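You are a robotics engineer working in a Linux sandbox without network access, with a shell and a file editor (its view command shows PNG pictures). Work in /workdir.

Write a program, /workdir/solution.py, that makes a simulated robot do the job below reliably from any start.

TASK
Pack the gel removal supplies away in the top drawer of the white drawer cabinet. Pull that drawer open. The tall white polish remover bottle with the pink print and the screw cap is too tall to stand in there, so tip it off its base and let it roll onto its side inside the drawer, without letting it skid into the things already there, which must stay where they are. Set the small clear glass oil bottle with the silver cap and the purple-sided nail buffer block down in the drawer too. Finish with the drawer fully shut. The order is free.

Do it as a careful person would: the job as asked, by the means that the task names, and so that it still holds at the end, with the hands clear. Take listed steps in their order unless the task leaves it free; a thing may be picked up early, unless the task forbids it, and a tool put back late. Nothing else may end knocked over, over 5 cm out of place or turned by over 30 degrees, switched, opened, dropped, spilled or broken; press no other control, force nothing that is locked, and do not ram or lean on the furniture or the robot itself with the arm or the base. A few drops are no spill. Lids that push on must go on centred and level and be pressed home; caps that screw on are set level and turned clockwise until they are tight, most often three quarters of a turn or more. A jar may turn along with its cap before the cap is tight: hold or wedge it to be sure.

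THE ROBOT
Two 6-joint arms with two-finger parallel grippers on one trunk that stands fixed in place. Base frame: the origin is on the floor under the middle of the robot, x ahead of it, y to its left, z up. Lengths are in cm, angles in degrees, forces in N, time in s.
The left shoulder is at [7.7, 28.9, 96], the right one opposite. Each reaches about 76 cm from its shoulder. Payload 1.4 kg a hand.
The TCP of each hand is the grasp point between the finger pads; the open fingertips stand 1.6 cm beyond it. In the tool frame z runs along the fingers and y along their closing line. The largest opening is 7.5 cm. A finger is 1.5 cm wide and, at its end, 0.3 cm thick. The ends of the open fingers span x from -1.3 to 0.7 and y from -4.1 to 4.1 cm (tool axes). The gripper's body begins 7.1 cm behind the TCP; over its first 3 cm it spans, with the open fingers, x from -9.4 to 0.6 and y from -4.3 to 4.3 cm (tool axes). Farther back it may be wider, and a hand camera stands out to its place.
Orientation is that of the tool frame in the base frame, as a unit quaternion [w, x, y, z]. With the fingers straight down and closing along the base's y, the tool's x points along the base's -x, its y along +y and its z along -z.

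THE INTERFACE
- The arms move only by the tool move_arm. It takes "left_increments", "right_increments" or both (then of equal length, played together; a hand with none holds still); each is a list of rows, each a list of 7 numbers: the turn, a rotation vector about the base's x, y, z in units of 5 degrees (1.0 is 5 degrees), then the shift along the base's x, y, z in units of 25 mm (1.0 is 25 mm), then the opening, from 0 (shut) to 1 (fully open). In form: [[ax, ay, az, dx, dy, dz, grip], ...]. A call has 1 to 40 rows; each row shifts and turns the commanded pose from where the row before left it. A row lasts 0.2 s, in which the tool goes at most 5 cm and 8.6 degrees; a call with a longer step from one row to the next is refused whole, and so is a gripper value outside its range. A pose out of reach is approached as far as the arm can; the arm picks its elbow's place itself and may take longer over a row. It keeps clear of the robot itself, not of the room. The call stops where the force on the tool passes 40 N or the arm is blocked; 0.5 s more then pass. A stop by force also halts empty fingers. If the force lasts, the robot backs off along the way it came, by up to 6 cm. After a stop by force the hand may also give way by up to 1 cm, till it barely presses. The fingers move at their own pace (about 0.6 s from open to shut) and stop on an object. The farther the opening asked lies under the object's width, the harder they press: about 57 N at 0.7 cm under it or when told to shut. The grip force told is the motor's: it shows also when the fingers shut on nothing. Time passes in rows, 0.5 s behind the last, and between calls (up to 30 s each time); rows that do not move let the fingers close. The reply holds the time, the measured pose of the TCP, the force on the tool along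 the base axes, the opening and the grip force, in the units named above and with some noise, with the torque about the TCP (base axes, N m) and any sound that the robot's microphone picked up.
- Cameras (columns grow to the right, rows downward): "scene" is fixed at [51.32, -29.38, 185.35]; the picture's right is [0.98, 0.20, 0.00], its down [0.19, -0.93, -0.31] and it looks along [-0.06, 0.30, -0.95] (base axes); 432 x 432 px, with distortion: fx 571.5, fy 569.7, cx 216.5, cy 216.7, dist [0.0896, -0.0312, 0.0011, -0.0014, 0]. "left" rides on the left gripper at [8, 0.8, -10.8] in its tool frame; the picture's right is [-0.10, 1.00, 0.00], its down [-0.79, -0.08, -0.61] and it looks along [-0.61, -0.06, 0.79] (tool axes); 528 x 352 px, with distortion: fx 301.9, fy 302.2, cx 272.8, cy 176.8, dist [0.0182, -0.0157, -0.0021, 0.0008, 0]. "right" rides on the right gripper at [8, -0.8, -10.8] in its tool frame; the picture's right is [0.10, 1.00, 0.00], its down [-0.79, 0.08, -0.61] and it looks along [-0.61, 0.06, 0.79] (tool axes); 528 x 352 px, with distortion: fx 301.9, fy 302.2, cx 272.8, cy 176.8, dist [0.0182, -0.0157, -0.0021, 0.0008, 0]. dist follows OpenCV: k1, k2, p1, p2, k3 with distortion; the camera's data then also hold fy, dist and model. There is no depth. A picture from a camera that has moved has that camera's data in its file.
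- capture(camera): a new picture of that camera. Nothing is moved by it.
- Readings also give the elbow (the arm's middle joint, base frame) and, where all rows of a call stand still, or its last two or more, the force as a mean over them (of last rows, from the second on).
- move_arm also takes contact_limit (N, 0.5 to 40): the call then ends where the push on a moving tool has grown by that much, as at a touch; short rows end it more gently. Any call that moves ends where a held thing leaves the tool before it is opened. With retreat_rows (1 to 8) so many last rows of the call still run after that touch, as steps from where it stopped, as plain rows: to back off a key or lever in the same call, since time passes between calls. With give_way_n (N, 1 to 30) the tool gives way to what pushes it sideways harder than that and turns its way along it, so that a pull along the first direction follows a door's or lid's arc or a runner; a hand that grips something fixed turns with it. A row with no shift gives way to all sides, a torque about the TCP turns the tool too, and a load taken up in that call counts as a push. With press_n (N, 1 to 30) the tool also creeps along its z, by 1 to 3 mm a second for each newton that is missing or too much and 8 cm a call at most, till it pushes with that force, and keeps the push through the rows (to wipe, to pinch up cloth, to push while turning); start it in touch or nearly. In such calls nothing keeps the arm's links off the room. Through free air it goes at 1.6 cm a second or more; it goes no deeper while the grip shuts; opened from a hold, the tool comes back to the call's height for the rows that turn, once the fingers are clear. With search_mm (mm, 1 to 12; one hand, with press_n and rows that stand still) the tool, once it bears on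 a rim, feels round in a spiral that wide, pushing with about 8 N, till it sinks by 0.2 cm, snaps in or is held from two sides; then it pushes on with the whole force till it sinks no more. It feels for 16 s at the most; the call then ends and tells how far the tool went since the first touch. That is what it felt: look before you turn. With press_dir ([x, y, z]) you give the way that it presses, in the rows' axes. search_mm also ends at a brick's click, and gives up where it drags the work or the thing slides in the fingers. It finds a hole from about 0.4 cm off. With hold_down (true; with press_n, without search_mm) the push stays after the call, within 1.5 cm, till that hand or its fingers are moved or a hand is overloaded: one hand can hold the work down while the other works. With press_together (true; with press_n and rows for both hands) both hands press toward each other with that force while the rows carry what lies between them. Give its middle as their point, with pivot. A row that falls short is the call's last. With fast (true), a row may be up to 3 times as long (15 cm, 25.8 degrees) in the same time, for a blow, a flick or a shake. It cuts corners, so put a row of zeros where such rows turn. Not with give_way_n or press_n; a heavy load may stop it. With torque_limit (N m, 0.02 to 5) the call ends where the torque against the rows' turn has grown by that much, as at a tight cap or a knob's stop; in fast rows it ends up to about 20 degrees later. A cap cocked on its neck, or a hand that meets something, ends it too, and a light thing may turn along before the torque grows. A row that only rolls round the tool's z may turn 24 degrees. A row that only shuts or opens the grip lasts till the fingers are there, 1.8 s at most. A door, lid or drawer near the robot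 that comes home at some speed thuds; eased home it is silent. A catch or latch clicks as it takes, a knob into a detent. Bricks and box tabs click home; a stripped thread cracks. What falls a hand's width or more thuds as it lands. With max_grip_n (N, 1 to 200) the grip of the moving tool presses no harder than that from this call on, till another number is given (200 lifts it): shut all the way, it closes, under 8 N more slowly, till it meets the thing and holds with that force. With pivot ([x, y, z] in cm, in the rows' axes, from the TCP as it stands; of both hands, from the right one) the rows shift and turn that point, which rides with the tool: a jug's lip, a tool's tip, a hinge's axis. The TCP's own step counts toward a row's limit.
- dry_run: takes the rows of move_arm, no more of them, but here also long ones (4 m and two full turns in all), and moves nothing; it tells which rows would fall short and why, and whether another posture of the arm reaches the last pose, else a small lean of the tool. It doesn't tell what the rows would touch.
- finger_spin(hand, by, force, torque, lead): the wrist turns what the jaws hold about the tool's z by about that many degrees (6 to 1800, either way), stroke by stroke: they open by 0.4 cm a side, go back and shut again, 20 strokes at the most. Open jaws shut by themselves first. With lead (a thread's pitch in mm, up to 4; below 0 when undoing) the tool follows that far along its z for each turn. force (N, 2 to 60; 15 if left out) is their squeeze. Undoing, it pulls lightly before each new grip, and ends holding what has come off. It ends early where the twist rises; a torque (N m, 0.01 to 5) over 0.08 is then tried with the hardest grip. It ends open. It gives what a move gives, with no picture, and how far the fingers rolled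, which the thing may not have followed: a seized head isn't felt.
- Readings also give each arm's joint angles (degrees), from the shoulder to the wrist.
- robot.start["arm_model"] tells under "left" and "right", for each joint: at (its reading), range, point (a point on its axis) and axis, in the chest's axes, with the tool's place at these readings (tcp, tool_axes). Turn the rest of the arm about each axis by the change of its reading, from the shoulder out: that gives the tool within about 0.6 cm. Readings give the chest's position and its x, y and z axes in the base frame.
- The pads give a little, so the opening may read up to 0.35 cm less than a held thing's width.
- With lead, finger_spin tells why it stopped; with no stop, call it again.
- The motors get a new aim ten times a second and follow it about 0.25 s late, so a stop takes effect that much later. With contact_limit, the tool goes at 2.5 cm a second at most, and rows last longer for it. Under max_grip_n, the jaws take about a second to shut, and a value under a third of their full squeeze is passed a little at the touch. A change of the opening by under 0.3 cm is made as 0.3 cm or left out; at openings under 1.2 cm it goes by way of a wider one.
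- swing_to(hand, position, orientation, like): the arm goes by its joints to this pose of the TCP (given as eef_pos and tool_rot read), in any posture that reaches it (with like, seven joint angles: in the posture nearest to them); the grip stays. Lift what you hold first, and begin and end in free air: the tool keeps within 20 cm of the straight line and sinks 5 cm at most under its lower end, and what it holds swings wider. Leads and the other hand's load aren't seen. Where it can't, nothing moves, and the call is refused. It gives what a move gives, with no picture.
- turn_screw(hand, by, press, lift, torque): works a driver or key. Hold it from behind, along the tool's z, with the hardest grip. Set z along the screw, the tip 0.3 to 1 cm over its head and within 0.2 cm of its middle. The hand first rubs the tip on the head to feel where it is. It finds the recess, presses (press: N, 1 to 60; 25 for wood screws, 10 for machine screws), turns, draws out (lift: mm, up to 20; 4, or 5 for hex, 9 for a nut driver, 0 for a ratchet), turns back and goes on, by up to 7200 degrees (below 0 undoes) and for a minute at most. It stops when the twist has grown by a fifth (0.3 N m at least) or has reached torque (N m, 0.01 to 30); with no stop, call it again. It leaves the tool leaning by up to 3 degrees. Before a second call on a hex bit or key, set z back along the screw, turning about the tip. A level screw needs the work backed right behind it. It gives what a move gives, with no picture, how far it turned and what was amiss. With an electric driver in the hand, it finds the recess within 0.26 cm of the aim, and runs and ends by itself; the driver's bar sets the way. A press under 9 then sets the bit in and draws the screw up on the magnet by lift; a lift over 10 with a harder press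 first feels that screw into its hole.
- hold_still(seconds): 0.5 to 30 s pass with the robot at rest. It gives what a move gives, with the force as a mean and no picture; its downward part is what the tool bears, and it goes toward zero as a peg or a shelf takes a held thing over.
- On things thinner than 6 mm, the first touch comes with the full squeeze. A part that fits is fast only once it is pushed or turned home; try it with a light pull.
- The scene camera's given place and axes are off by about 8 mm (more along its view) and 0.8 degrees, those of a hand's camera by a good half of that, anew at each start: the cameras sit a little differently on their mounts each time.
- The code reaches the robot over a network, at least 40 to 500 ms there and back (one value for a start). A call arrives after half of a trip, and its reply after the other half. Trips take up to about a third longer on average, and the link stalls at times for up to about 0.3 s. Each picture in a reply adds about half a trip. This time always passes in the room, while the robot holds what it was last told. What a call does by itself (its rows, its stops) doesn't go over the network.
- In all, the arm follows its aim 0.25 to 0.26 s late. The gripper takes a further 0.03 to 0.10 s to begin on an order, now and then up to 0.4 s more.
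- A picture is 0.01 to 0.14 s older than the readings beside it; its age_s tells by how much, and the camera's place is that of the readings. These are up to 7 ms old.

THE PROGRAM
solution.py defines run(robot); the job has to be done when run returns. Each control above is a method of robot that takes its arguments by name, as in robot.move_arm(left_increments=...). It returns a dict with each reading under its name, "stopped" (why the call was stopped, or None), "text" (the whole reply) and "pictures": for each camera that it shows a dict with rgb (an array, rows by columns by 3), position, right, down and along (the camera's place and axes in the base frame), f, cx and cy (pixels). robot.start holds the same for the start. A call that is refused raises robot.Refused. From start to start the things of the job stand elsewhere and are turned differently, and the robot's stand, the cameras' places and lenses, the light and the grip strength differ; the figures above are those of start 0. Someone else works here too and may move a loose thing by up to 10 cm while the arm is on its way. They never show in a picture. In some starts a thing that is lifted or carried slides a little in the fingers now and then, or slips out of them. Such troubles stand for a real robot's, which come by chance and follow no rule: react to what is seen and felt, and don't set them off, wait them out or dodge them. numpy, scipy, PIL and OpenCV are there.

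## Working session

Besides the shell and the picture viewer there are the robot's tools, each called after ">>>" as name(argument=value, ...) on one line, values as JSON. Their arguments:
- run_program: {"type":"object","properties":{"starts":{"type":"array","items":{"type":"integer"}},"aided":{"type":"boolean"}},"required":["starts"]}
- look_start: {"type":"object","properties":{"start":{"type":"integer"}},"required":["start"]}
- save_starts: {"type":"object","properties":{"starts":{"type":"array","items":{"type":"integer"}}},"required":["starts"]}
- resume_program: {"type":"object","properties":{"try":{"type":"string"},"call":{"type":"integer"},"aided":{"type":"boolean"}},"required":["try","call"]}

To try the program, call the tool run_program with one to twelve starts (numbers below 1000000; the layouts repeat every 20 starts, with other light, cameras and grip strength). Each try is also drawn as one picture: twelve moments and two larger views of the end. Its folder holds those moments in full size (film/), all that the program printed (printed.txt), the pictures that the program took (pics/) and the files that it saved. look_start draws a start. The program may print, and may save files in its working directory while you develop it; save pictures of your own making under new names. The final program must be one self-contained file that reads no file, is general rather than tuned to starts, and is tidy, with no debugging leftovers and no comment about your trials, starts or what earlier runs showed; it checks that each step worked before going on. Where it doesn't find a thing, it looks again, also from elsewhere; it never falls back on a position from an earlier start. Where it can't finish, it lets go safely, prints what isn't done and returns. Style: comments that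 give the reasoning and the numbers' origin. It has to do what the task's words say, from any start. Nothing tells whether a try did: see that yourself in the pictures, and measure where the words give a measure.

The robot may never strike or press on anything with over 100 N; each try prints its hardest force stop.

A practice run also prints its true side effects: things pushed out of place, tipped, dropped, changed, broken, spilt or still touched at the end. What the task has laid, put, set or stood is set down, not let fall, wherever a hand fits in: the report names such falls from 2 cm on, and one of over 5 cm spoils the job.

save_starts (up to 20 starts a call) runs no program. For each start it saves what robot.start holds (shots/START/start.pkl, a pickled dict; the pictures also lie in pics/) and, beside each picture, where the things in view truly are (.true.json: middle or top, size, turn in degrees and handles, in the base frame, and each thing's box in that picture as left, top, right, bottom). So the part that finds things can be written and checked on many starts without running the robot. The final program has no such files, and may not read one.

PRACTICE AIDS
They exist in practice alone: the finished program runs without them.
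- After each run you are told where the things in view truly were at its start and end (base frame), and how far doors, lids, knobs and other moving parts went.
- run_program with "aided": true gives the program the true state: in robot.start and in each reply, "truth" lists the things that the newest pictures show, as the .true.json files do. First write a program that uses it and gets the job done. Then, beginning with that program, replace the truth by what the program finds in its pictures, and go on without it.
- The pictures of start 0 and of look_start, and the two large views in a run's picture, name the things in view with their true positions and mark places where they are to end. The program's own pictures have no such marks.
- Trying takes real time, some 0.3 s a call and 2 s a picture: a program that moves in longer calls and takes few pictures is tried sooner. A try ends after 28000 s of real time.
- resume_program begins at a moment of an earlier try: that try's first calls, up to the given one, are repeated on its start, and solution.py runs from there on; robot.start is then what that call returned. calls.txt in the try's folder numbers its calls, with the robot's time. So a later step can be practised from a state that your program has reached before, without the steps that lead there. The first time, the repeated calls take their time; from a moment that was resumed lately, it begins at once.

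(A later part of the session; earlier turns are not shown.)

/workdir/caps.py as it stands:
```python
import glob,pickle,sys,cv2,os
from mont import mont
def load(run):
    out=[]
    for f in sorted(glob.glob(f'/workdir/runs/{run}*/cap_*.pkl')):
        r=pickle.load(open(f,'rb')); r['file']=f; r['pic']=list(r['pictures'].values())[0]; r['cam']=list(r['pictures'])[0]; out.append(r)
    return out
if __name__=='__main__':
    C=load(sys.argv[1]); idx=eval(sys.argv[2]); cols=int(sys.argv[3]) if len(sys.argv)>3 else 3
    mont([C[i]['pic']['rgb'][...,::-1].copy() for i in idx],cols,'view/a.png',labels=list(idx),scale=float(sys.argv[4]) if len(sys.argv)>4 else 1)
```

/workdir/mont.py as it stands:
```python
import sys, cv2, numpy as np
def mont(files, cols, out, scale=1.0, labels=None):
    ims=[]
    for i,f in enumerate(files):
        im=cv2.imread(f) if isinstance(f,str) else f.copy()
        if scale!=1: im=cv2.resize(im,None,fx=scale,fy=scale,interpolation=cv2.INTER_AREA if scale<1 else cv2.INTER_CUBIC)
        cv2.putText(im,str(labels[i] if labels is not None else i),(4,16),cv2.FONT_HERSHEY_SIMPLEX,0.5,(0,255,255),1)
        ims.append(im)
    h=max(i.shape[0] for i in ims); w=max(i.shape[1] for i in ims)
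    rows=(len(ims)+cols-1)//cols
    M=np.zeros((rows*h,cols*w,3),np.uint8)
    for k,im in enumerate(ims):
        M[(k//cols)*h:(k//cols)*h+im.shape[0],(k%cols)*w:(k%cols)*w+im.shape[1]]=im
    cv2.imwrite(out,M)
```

View /workdir/view/b.png

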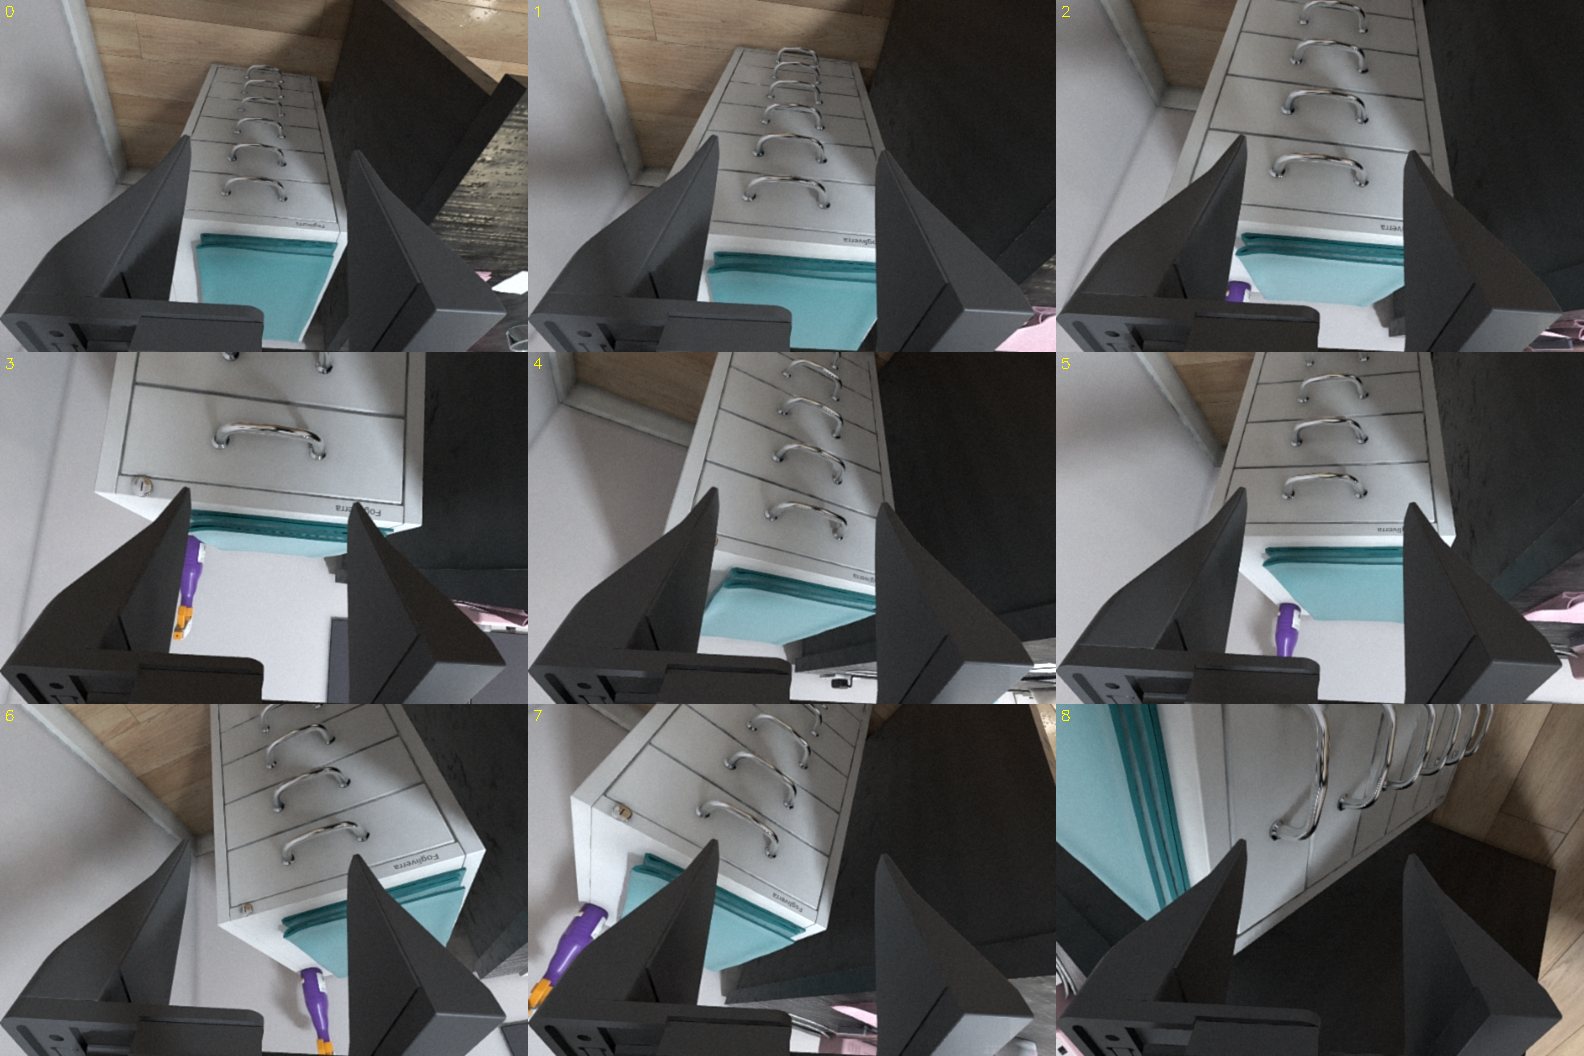

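View /workdir/view/a.png

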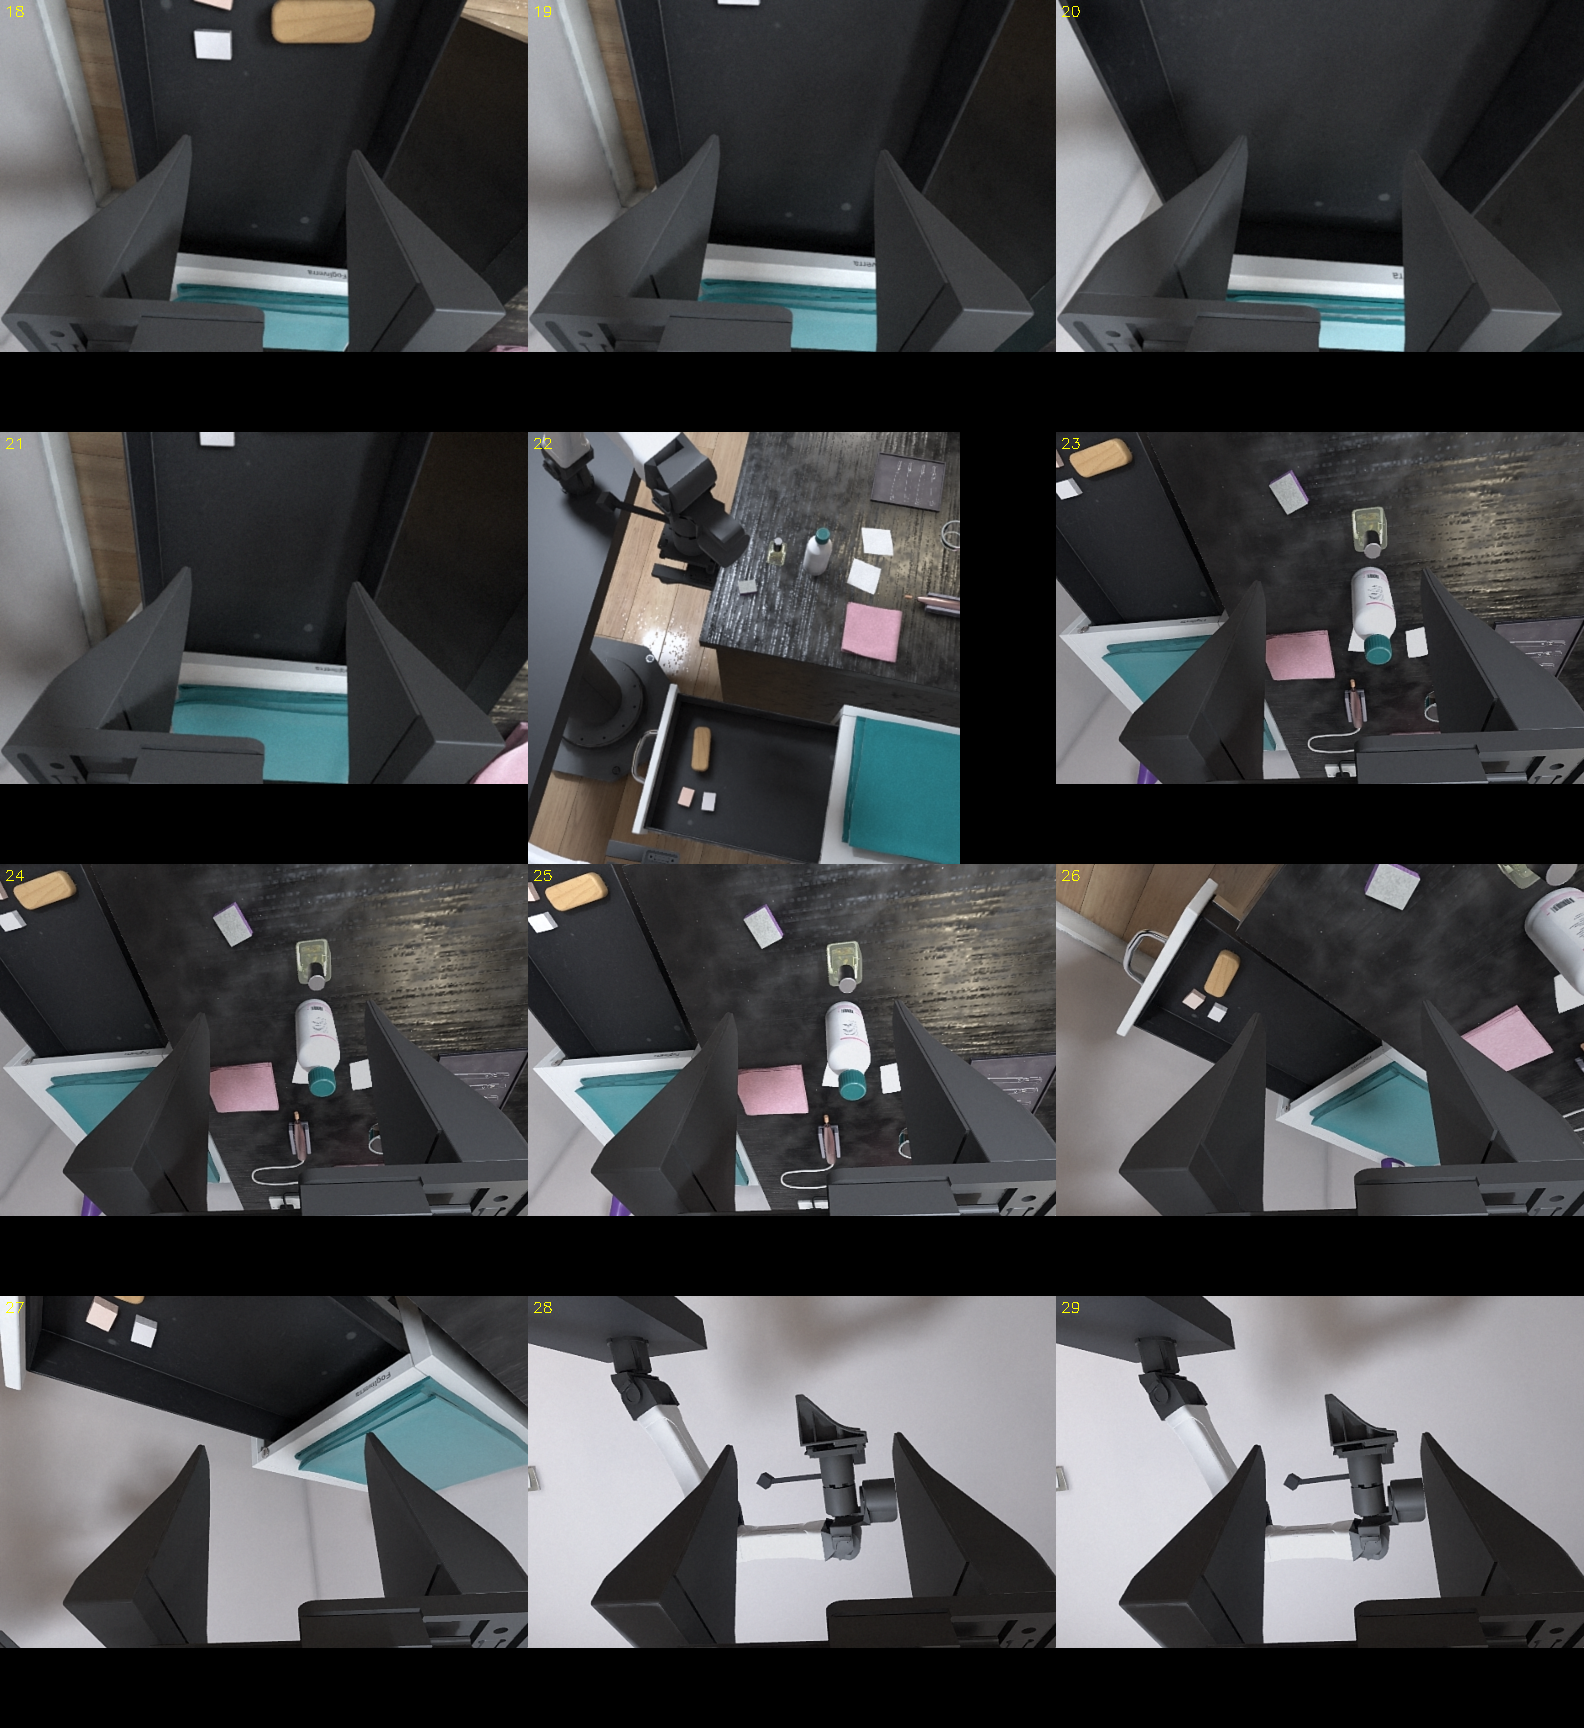

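```bash
cd /workdir; cat > dev/cam.py <<'E'
import numpy as np, cv2
from scipy.spatial.transform import Rotation as Rot
class View:
    def __init__(s,pic):
        s.rgb=np.asarray(pic['rgb']); s.pos=np.array(pic['position'],float)
        U,_,V=np.linalg.svd(np.c_[pic['right'],pic['down'],pic['along']]); s.R=U@V
        s.K=np.array([[pic['f'],0,pic['cx']],[0,pic.get('fy',pic['f']),pic['cy']],[0,0,1]]); s.dist=np.array(pic.get('dist',np.zeros(5)),float)
    def proj(s,P):
        c=(np.asarray(P,float)-s.pos)@s.R
        x,y=c[...,0]/c[...,2],c[...,1]/c[...,2]; r2=x*x+y*y; k1,k2,p1,p2,k3=s.dist
        g=1+r2*(k1+r2*(k2+r2*k3))
        u=x*g+2*p1*x*y+p2*(r2+2*x*x); v=y*g+p1*(r2+2*y*y)+2*p2*x*y
        return np.stack([s.K[0,0]*u+s.K[0,2],s.K[1,1]*v+s.K[1,2]],-1)
    def ray(s,uv):
        uv=np.asarray(uv,float); n=cv2.undistortPoints(uv.reshape(-1,1,2),s.K,s.dist).reshape(-1,2)
        return (np.c_[n,np.ones(len(n))]@s.R.T).reshape(*uv.shape[:-1],3)
    def hit(s,uv,val,axis=2):
        d=s.ray(uv); return s.pos+d*((val-s.pos[axis])/d[...,axis])[...,None]
def rectify(v,o,a,b,na,nb,res):
    A,B=np.meshgrid(np.arange(0,na,res),np.arange(0,nb,res))
    uv=v.proj(np.array(o)+A[...,None]*np.array(a)+B[...,None]*np.array(b)).astype(np.float32)
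    return cv2.remap(v.rgb,uv[...,0],uv[...,1],cv2.INTER_CUBIC)
E
cat > dev/t3.py <<'E'
import sys; sys.path[:0]=['dev','.']
from cam import *; from caps import load; from mont import mont
C=load('004')
ims=[]
for i in [0,1,2,3,5,6]:
    v=View(C[i]['pic'])
    im=rectify(v,[67.5,4,74],[0,-1,0],[0,0,-1],44,78,0.16)[...,::-1].copy()
    for z in range(0,75,10): cv2.line(im,(0,int((74-z)/.16)),(12,int((74-z)/.16)),(0,0,255),1)
    for y in range(-38,4,5): cv2.line(im,(int((4-y)/.16),0),(int((4-y)/.16),12),(0,0,255),1)
    ims.append(im)
mont(ims,6,'view/a.png')
im=C[28]['pic']['rgb'][80:290,210:400,::-1]; im=(255*(im/255.)**0.55).astype(np.uint8); cv2.imwrite('view/b.png',cv2.resize(im,None,fx=3.5,fy=3.5,interpolation=cv2.INTER_CUBIC))
E
python3 dev/t3.py
```

```text
(no output)
```

View /workdir/view/a.png

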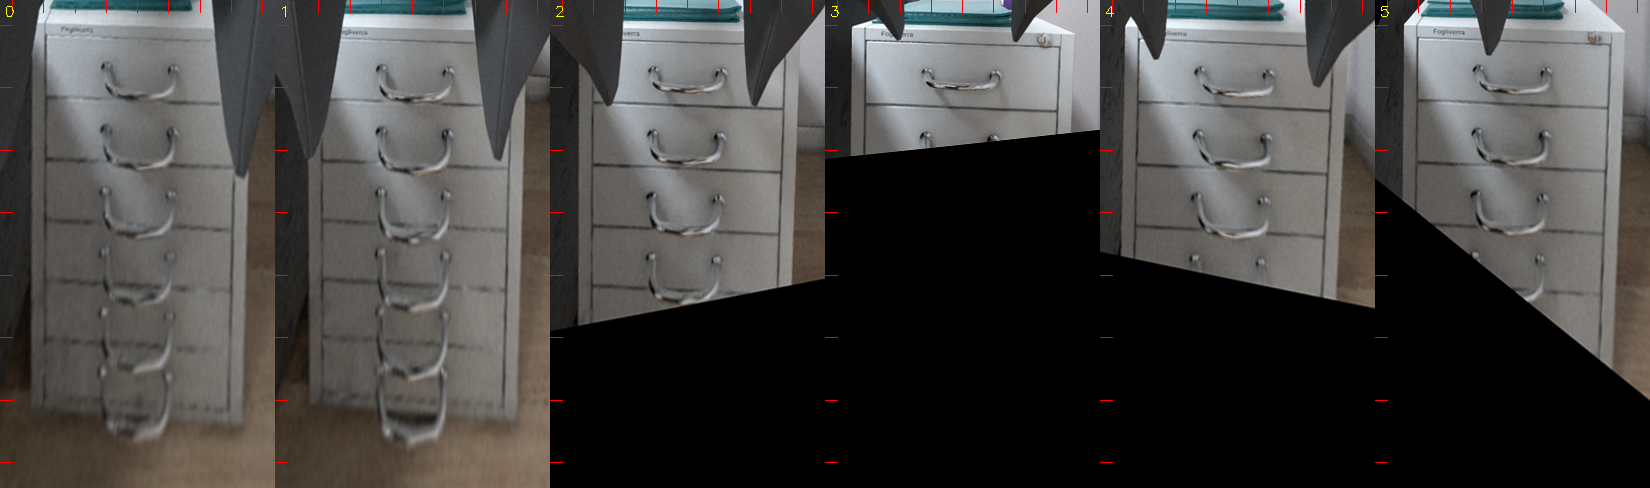

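View /workdir/view/b.png

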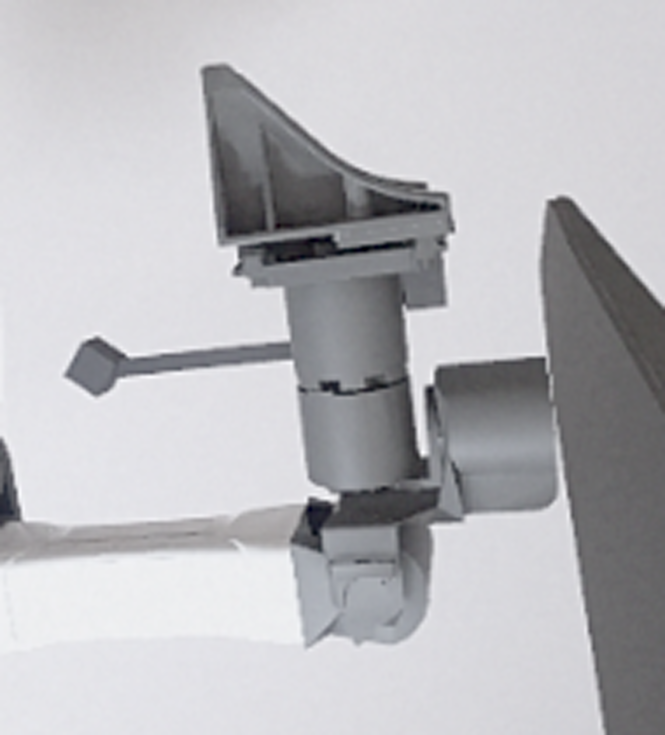

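```bash
cd /workdir; cat > dev/data.py <<'E'
import json,pickle,numpy as np
def start(s):
    d=pickle.load(open(f'/workdir/shots/{s}/start.pkl','rb'))
    T={}
    for c in ['scene','left','right']:
        for t in json.load(open(f'/workdir/shots/{s}/pics/000_{c}.true.json'))['things']:
            T.setdefault(t['name'],t)
    H=np.array(T['top drawer']['handles'][0]); u=-np.array(T['top drawer']['axis']); u/=np.linalg.norm(u)
    Rr=np.c_[u,[-u[1],u[0],0],[0,0,1]]; o=np.array([H[0],H[1],0])
    return d,T,o,Rr
E
cat > dev/t4.py <<'E'
import sys; sys.path[:0]=['dev','.']
from cam import *; from data import start; from mont import mont
outs=[]
for z in [76,69]:
    acc=[]
    for s in range(20):
        d,T,o,Rr=start(s); v=View(d['pictures']['scene'])
        im=rectify(v,o+Rr@[-45,90,z],Rr[:,0],-Rr[:,1],110,125,0.15).astype(np.float32)
        im[im.sum(-1)==0]=np.nan; acc.append(im)
        if z==76: print(s,[ (n[:6],((np.array(T[n]['centre'])-o)@Rr).round(1)[:2].tolist()) for n in ['polish remover bottle','cuticle oil bottle','nail buffer','desk towel'] if n in T], 'base',(-o@Rr).round(1)[:2])
    m=np.nan_to_num(np.nanmedian(np.array(acc),0)).astype(np.uint8)[...,::-1].copy()
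    for x in range(-40,65,10): cv2.line(m,(int((x+45)/.15),0),(int((x+45)/.15),900),(0,0,255) if x else (0,255,0),1)
    for y in range(-30,90,10): cv2.line(m,(0,int((90-y)/.15)),(900,int((90-y)/.15)),(0,0,255) if y else (0,255,0),1)
    outs.append(m)
mont(outs,2,'view/a.png')
E
python3 -W ignore dev/t4.py
```

```text
0 [('polish', [-7.7, 44.4]), ('cuticl', [-16.0, 44.7]), ('nail b', [-20.6, 36.3]), ('desk t', [5.9, 32.1])] base [-64.  18.]
1 [('polish', [-2.1, 51.4]), ('cuticl', [-16.0, 54.8]), ('nail b', [-21.7, 49.9])] base [-64.  18.]
2 [('polish', [-13.1, 29.7]), ('cuticl', [-16.0, 37.5]), ('nail b', [-25.3, 34.5])] base [-64.  13.]
3 [('polish', [-9.1, 52.3]), ('cuticl', [-16.0, 52.6]), ('nail b', [-15.6, 31.7]), ('desk t', [5.9, 32.1])] base [-59.   8.]
4 [('polish', [-7.8, 42.3]), ('cuticl', [-16.0, 45.2]), ('nail b', [-24.3, 34.6])] base [-64.  13.]
5 [('polish', [-17.6, 29.1]), ('cuticl', [-9.7, 41.0]), ('nail b', [-17.5, 39.5])] base [-64.   8.]
6 [('polish', [-7.8, 28.3]), ('cuticl', [-16.0, 37.3]), ('nail b', [-17.4, 31.9])] base [-64.  13.]
7 [('polish', [-9.9, 32.6]), ('cuticl', [-8.7, 41.0]), ('nail b', [-22.1, 40.8]), ('desk t', [5.9, 32.1])] base [-64.   8.]
8 [('polish', [-9.9, 30.7]), ('cuticl', [-16.0, 46.4]), ('nail b', [-24.1, 45.6])] base [-64.  13.]
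9 [('polish', [-25.1, 53.2]), ('cuticl', [-16.0, 55.5]), ('nail b', [-20.0, 37.0]), ('desk t', [5.9, 32.1])] base [-64.   8.]
10 [('polish', [-17.0, 27.9]), ('cuticl', [-16.0, 54.0]), ('nail b', [-21.7, 36.7])] base [-64.  18.]
11 [('polish', [-12.3, 47.3]), ('cuticl', [-16.0, 59.3]), ('nail b', [-24.0, 45.7])] base [-69.  28.]
12 [('polish', [-18.6, 40.2]), ('cuticl', [-11.0, 41.0]), ('nail b', [-13.9, 31.1])] base [-64.  18.]
13 [('polish', [-12.9, 31.0]), ('cuticl', [-12.9, 41.0]), ('nail b', [-25.3, 35.4])] base [-64.   8.]
14 [('polish', [-7.6, 39.3]), ('cuticl', [-16.0, 53.8]), ('nail b', [-23.3, 40.2])] base [-64.   8.]
15 [('polish', [12.8, 36.7]), ('cuticl', [-16.0, 55.2]), ('nail b', [-13.2, 47.2]), ('desk t', [5.9, 31.5])] base [-59.  18.]
16 [('polish', [-11.1, 30.1]), ('cuticl', [-16.0, 43.6]), ('nail b', [-19.6, 35.8])] base [-64.   8.]
17 [('polish', [-17.4, 45.9]), ('cuticl', [-16.0, 51.9]), ('nail b', [-9.7, 38.5])] base [-64.  18.]
18 [('polish', [-4.5, 56.7]), ('cuticl', [-16.0, 59.3]), ('nail b', [-13.3, 47.2])] base [-64.  18.]
19 [('polish', [-9.5, 39.0]), ('cuticl', [-20.0, 41.0]), ('nail b', [-21.8, 32.7])] base [-64.  18.]
```

View /workdir/view/a.png

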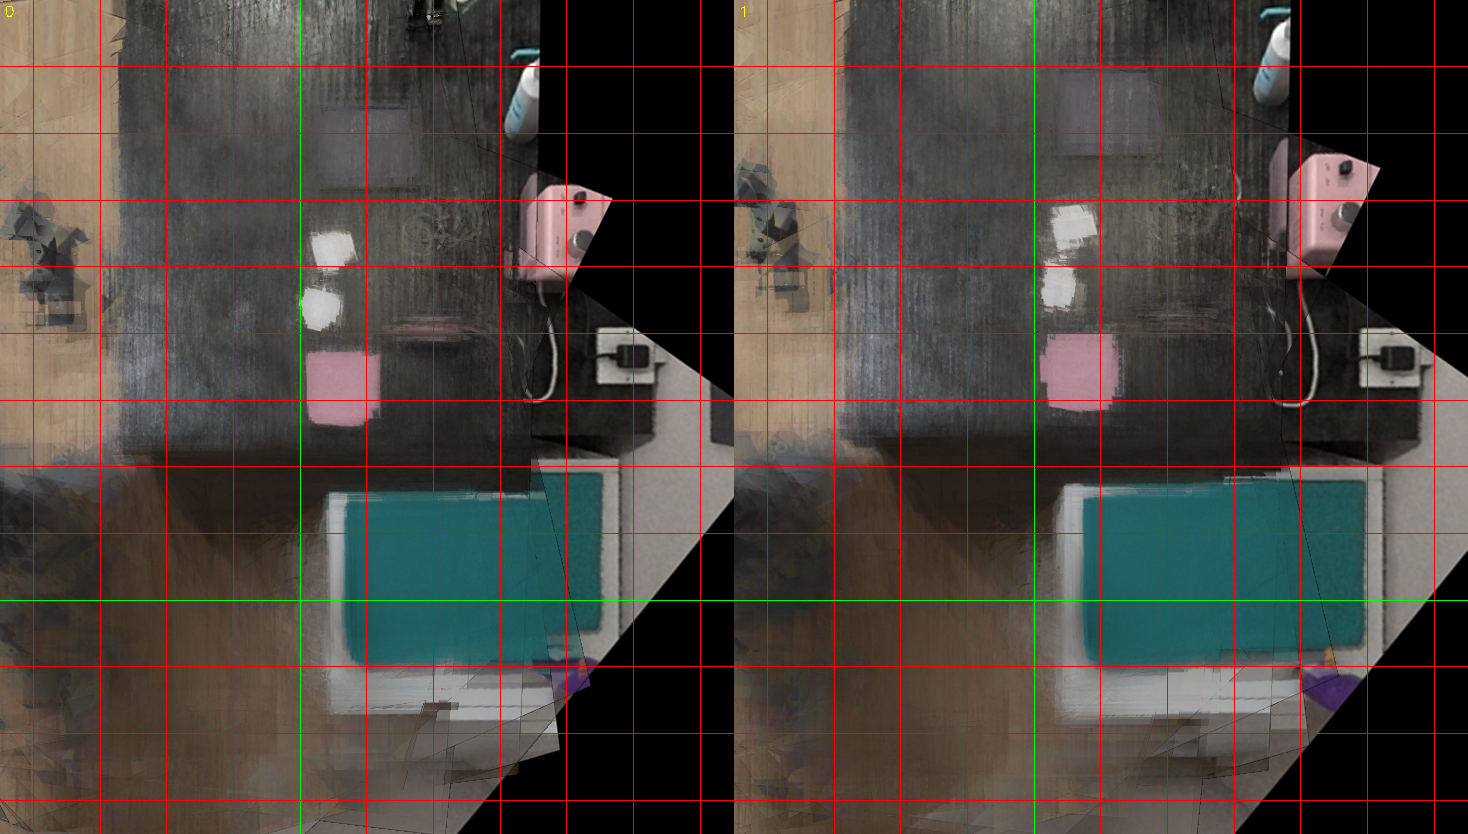

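```bash
cd /workdir
cat > dev/t5.py <<'E'
import sys; sys.path[:0]=['dev','.']
from cam import *; from caps import load; from mont import mont
from scipy.optimize import least_squares
from scipy.ndimage import map_coordinates, gaussian_filter
import copy
np.set_printoptions(precision=2,suppress=True,linewidth=150)
C=load('004'); idx=[0,1,2,3,4,5,6,7,8]
o=np.array([64,-18,0.])
FM=np.zeros((352,528),np.uint8)
cv2.fillPoly(FM,[np.array([[183,128],[197,132],[176,292],[272,300],[272,352],[0,352],[0,300],[45,235],[150,170]]),np.array([[345,145],[362,143],[470,245],[515,310],[490,352],[340,352]])],1)
def lines(d):
    uf,z0,pitch,w,W,zt=d
    L=[]
    for k in range(7): L.append(([uf,-w+.5,z0-k*pitch],[uf,w-.5,z0-k*pitch],'r'))
    for sg in (-1,1): L.append(([uf,sg*w,z0],[uf,sg*w,z0-6*pitch],'r'))
    L.append(([uf,W,zt],[uf,W,8],'s')); L.append(([uf,-W,zt],[uf,-W,8],'s')); L.append(([uf,-W,zt],[uf,W,zt],'s'))
    P=[];D=[];T=[]
    for a,b,t in L:
        a=np.array(a);b=np.array(b)
        for f in np.linspace(0,1,30): P.append(a+f*(b-a));D.append((b-a)/np.linalg.norm(b-a));T.append(t)
    return np.array(P)+o,np.array(D),np.array(T)
def corr(i,x):
    v=copy.copy(V[i]); t=np.array(C[i]['right_eef_pos']); r=Rot.from_rotvec(np.radians(x[:3])).as_matrix()
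    v.pos=t+r@(v.pos-t)+x[3:]; v.R=r@v.R; return v
V={i:View(C[i]['pic']) for i in idx}
G={i:gaussian_filter(np.log(V[i].rgb.mean(-1)+10),0.7) for i in idx}
d=np.array([4.0,67.3,10.2,15.5,17.6,69.3]); X=np.zeros((len(idx),6))
for rng in [14,12,9,6,4,3,2,2]:
    obs=[]
    for k,i in enumerate(idx):
        v=corr(i,X[k]); P,D,T=lines(d); uv=v.proj(P); t=v.proj(P+D*.1)-uv; t/=np.linalg.norm(t,axis=1)[:,None]; n=np.c_[-t[:,1],t[:,0]]
        ok=(uv[:,0]>5)&(uv[:,0]<522)&(uv[:,1]>5)&(uv[:,1]<346)&((P-v.pos)@v.R[:,2]>3)
        ok[ok]&=FM[uv[ok,1].astype(int),uv[ok,0].astype(int)]==0
        s=np.arange(-rng,rng+.01,.25)
        def samp(off): 
            return np.mean([map_coordinates(G[i],(uv[:,None]+t[:,None]*a+n[:,None]*(s+off)[None,:,None])[...,::-1].transpose(2,0,1),order=1,mode='nearest') for a in (-4,-2,0,2,4)],0)
        a,b,c=samp(-2),samp(0),samp(2)
        resp=np.where((T=='r')[:,None],np.minimum(a,c)-b,np.abs(samp(.75)-samp(-.75)))
        j=resp.argmax(1); ok&=resp.max(1)>0.03
        if rng>6: ok&=(T=='r')|(np.arange(len(T))//30==9)
        obs.append((ok,uv+n*s[j][:,None],n))
    def res(p):
        d=p[:6];X=p[6:].reshape(-1,6);P,_,_=lines(d);r=[]
        for k,i in enumerate(idx):
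            ok,m,n=obs[k]; e=((corr(i,X[k]).proj(P[ok])-m[ok])*n[ok]).sum(1); sc=max(.5,rng/5); r.append(np.sign(e)*np.sqrt(np.log1p((e/sc)**2)))
        r.append((X[:,:3]/4).ravel()); r.append((X[:,3:]/.4).ravel())
        r.append([(d[1]-d[2]*0.5-62.2)/30])
        return np.concatenate(r)
    p=least_squares(res,np.r_[d,X.ravel()],max_nfev=25).x; d=p[:6];X=p[6:].reshape(-1,6)
print(d)
ims=[]
for k,i in enumerate(idx):
    Rt=Rot.from_quat(np.roll(C[i]['right_tool_rot'],-1)).as_matrix()
    print(i,X[k],'tool',X[k,:3]@Rt,X[k,3:]@Rt,C[i]['right_joint angles'])
    im=V[i].rgb[...,::-1].copy(); P,_,_=lines(d)
    for u in corr(i,X[k]).proj(P[obs[k][0]]): cv2.circle(im,tuple((u*16).astype(int)),10,(0,0,255),-1,shift=4)
    ims.append(im)
mont([ims[i] for i in (0,2,3,6,7,8)],3,'view/a.png')
E
python3 -W ignore dev/t5.py
```

```text
[  3.79  66.43  10.59  15.65  17.97 119.96]
0 [-0.79  1.31  1.4  -0.19 -0.07  0.15] tool [ 0.66  1.31 -1.45] [ 0.18 -0.07 -0.17] [20.7, 14.9, 0.0, 100.1, 60.1, 91.4, 20.8]
1 [-0.71  1.43  1.47 -0.24  0.03  0.14] tool [ 0.59  1.42 -1.53] [ 0.22  0.03 -0.16] [16.0, 41.2, 0.0, 84.9, 49.3, 91.5, 16.1]
2 [-1.2   1.65  1.21 -0.02 -0.25 -0.05] tool [ 0.6   1.65 -1.59] [ 0.04 -0.25  0.03] [18.1, 38.6, 0.0, 112.6, 6.0, 97.4, 16.4]
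3 [-1.82  2.49  1.01  0.39 -0.28  0.21] tool [ 0.56  2.49 -2.01] [-0.42 -0.28  0.14] [19.7, 41.4, 0.0, 127.0, -32.9, 103.9, 14.5]
4 [-0.44  1.36  1.36 -0.17  0.25  0.01] tool [-0.61  1.42 -1.23] [ 0.06  0.29 -0.04] [-1.7, 30.1, 0.0, 119.5, 7.6, 81.5, -20.4]
5 [-1.59  1.63  1.33  0.11 -0.51  0.01] tool [ 1.18  1.2  -2.03] [-0.21 -0.47  0.09] [29.6, 29.5, 0.0, 108.8, 22.5, 107.2, 40.8]
6 [-1.22  1.66  1.56  0.02 -0.36 -0.04] tool [ 1.21  1.17 -1.95] [-0.18 -0.31  0.06] [17.6, 23.8, 0.0, 122.7, 10.4, 98.4, 46.0]
7 [-1.18  1.47  1.17  0.05 -0.36 -0.09] tool [-0.22  1.59 -1.53] [ 0.17 -0.32  0.09] [22.6, 24.4, 0.0, 119.0, 13.0, 98.4, -8.2]
8 [-1.55  1.71  1.64  0.05 -0.12 -0.33] tool [-1.69  0.21 -2.26] [0.12 0.17 0.29] [22.6, 58.2, 0.0, 100.0, -13.8, 104.2, -72.1]
```

View /workdir/view/a.png

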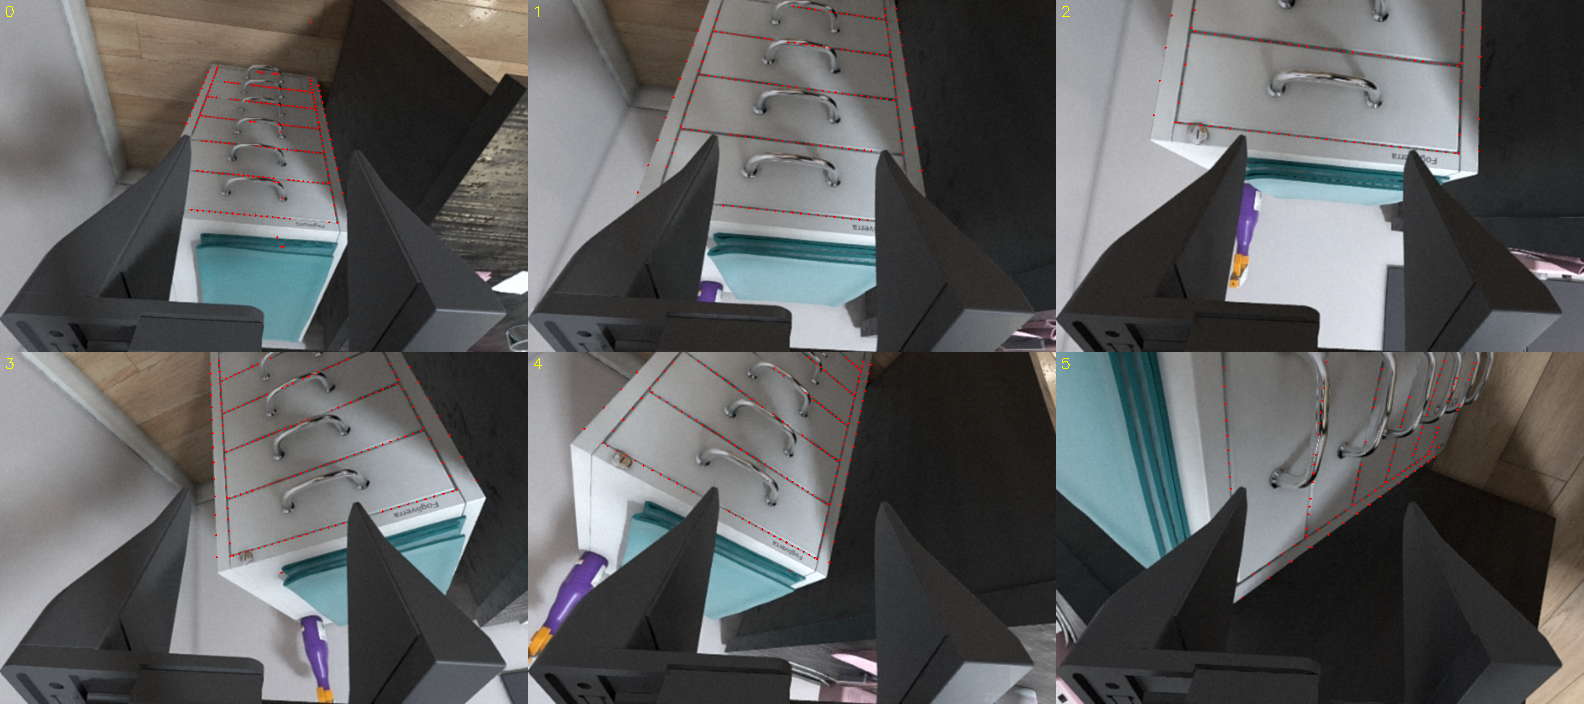

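```bash
cd /workdir; cat > dev/t6.py <<'E'
import sys; sys.path[:0]=['dev','.']
from cam import *; from caps import load; from mont import mont
np.set_printoptions(precision=2,suppress=True,linewidth=150)
C=load('004')
def corr(i,x):
    v=View(C[i]['pic']); t=np.array(C[i][C[i]['cam']+'_eef_pos']); r=Rot.from_rotvec(np.radians(x[:3])).as_matrix()
    v.pos=t+r@(v.pos-t)+x[3:]; v.R=r@v.R; return v
o=np.array([64,-18,0])
def draw(v,segs):
    im=cv2.resize((255*(v.rgb[...,::-1]/255.)**.6).astype(np.uint8),None,fx=1.6,fy=1.6,interpolation=cv2.INTER_CUBIC)
    for a,b,c in segs:
        P=np.linspace(a,b,25)+o; P=P[(P-v.pos)@v.R[:,2]>2]
        for u in v.proj(P):
            if np.abs(u).max()<700: cv2.circle(im,tuple((((u+.5)*1.6-.5)*16).astype(int)),14,c,-1,shift=4)
    return im
d=37.27; r=(0,0,255);g=(0,255,0);y=(0,255,255)
segs=[([6-d,s*14,56.55],[12,s*14,56.55],r) for s in (1,-1)]+[([6-d,s*14.2,63.5],[4,s*14.2,63.5],g) for s in (1,-1)]+[([3.8,-18,69.3],[3.8,18,69.3],y),([3.8,-18,66.4],[3.8,18,66.4],y)]
ims=[draw(corr(i,np.array([-.7,1.4,1.4,-.2,0,.1])),segs) for i in (18,20)]
segs=[([0,-4,60.7],[0,4,60.7],r),([3.8,-18,69.3],[3.8,18,69.3],y),([3.8,-5.5,61.2],[3.8,5.5,61.2],g)]
ims+=[draw(corr(3,np.array([-1.82,2.49,1.01,0.39,-0.28,0.21])),segs),draw(corr(8,np.array([-1.55,1.71,1.64,0.05,-0.12,-0.33])),segs)]
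mont(ims,2,'view/a.png')
E
python3 -W ignore dev/t6.py
```

```text
(no output)
```

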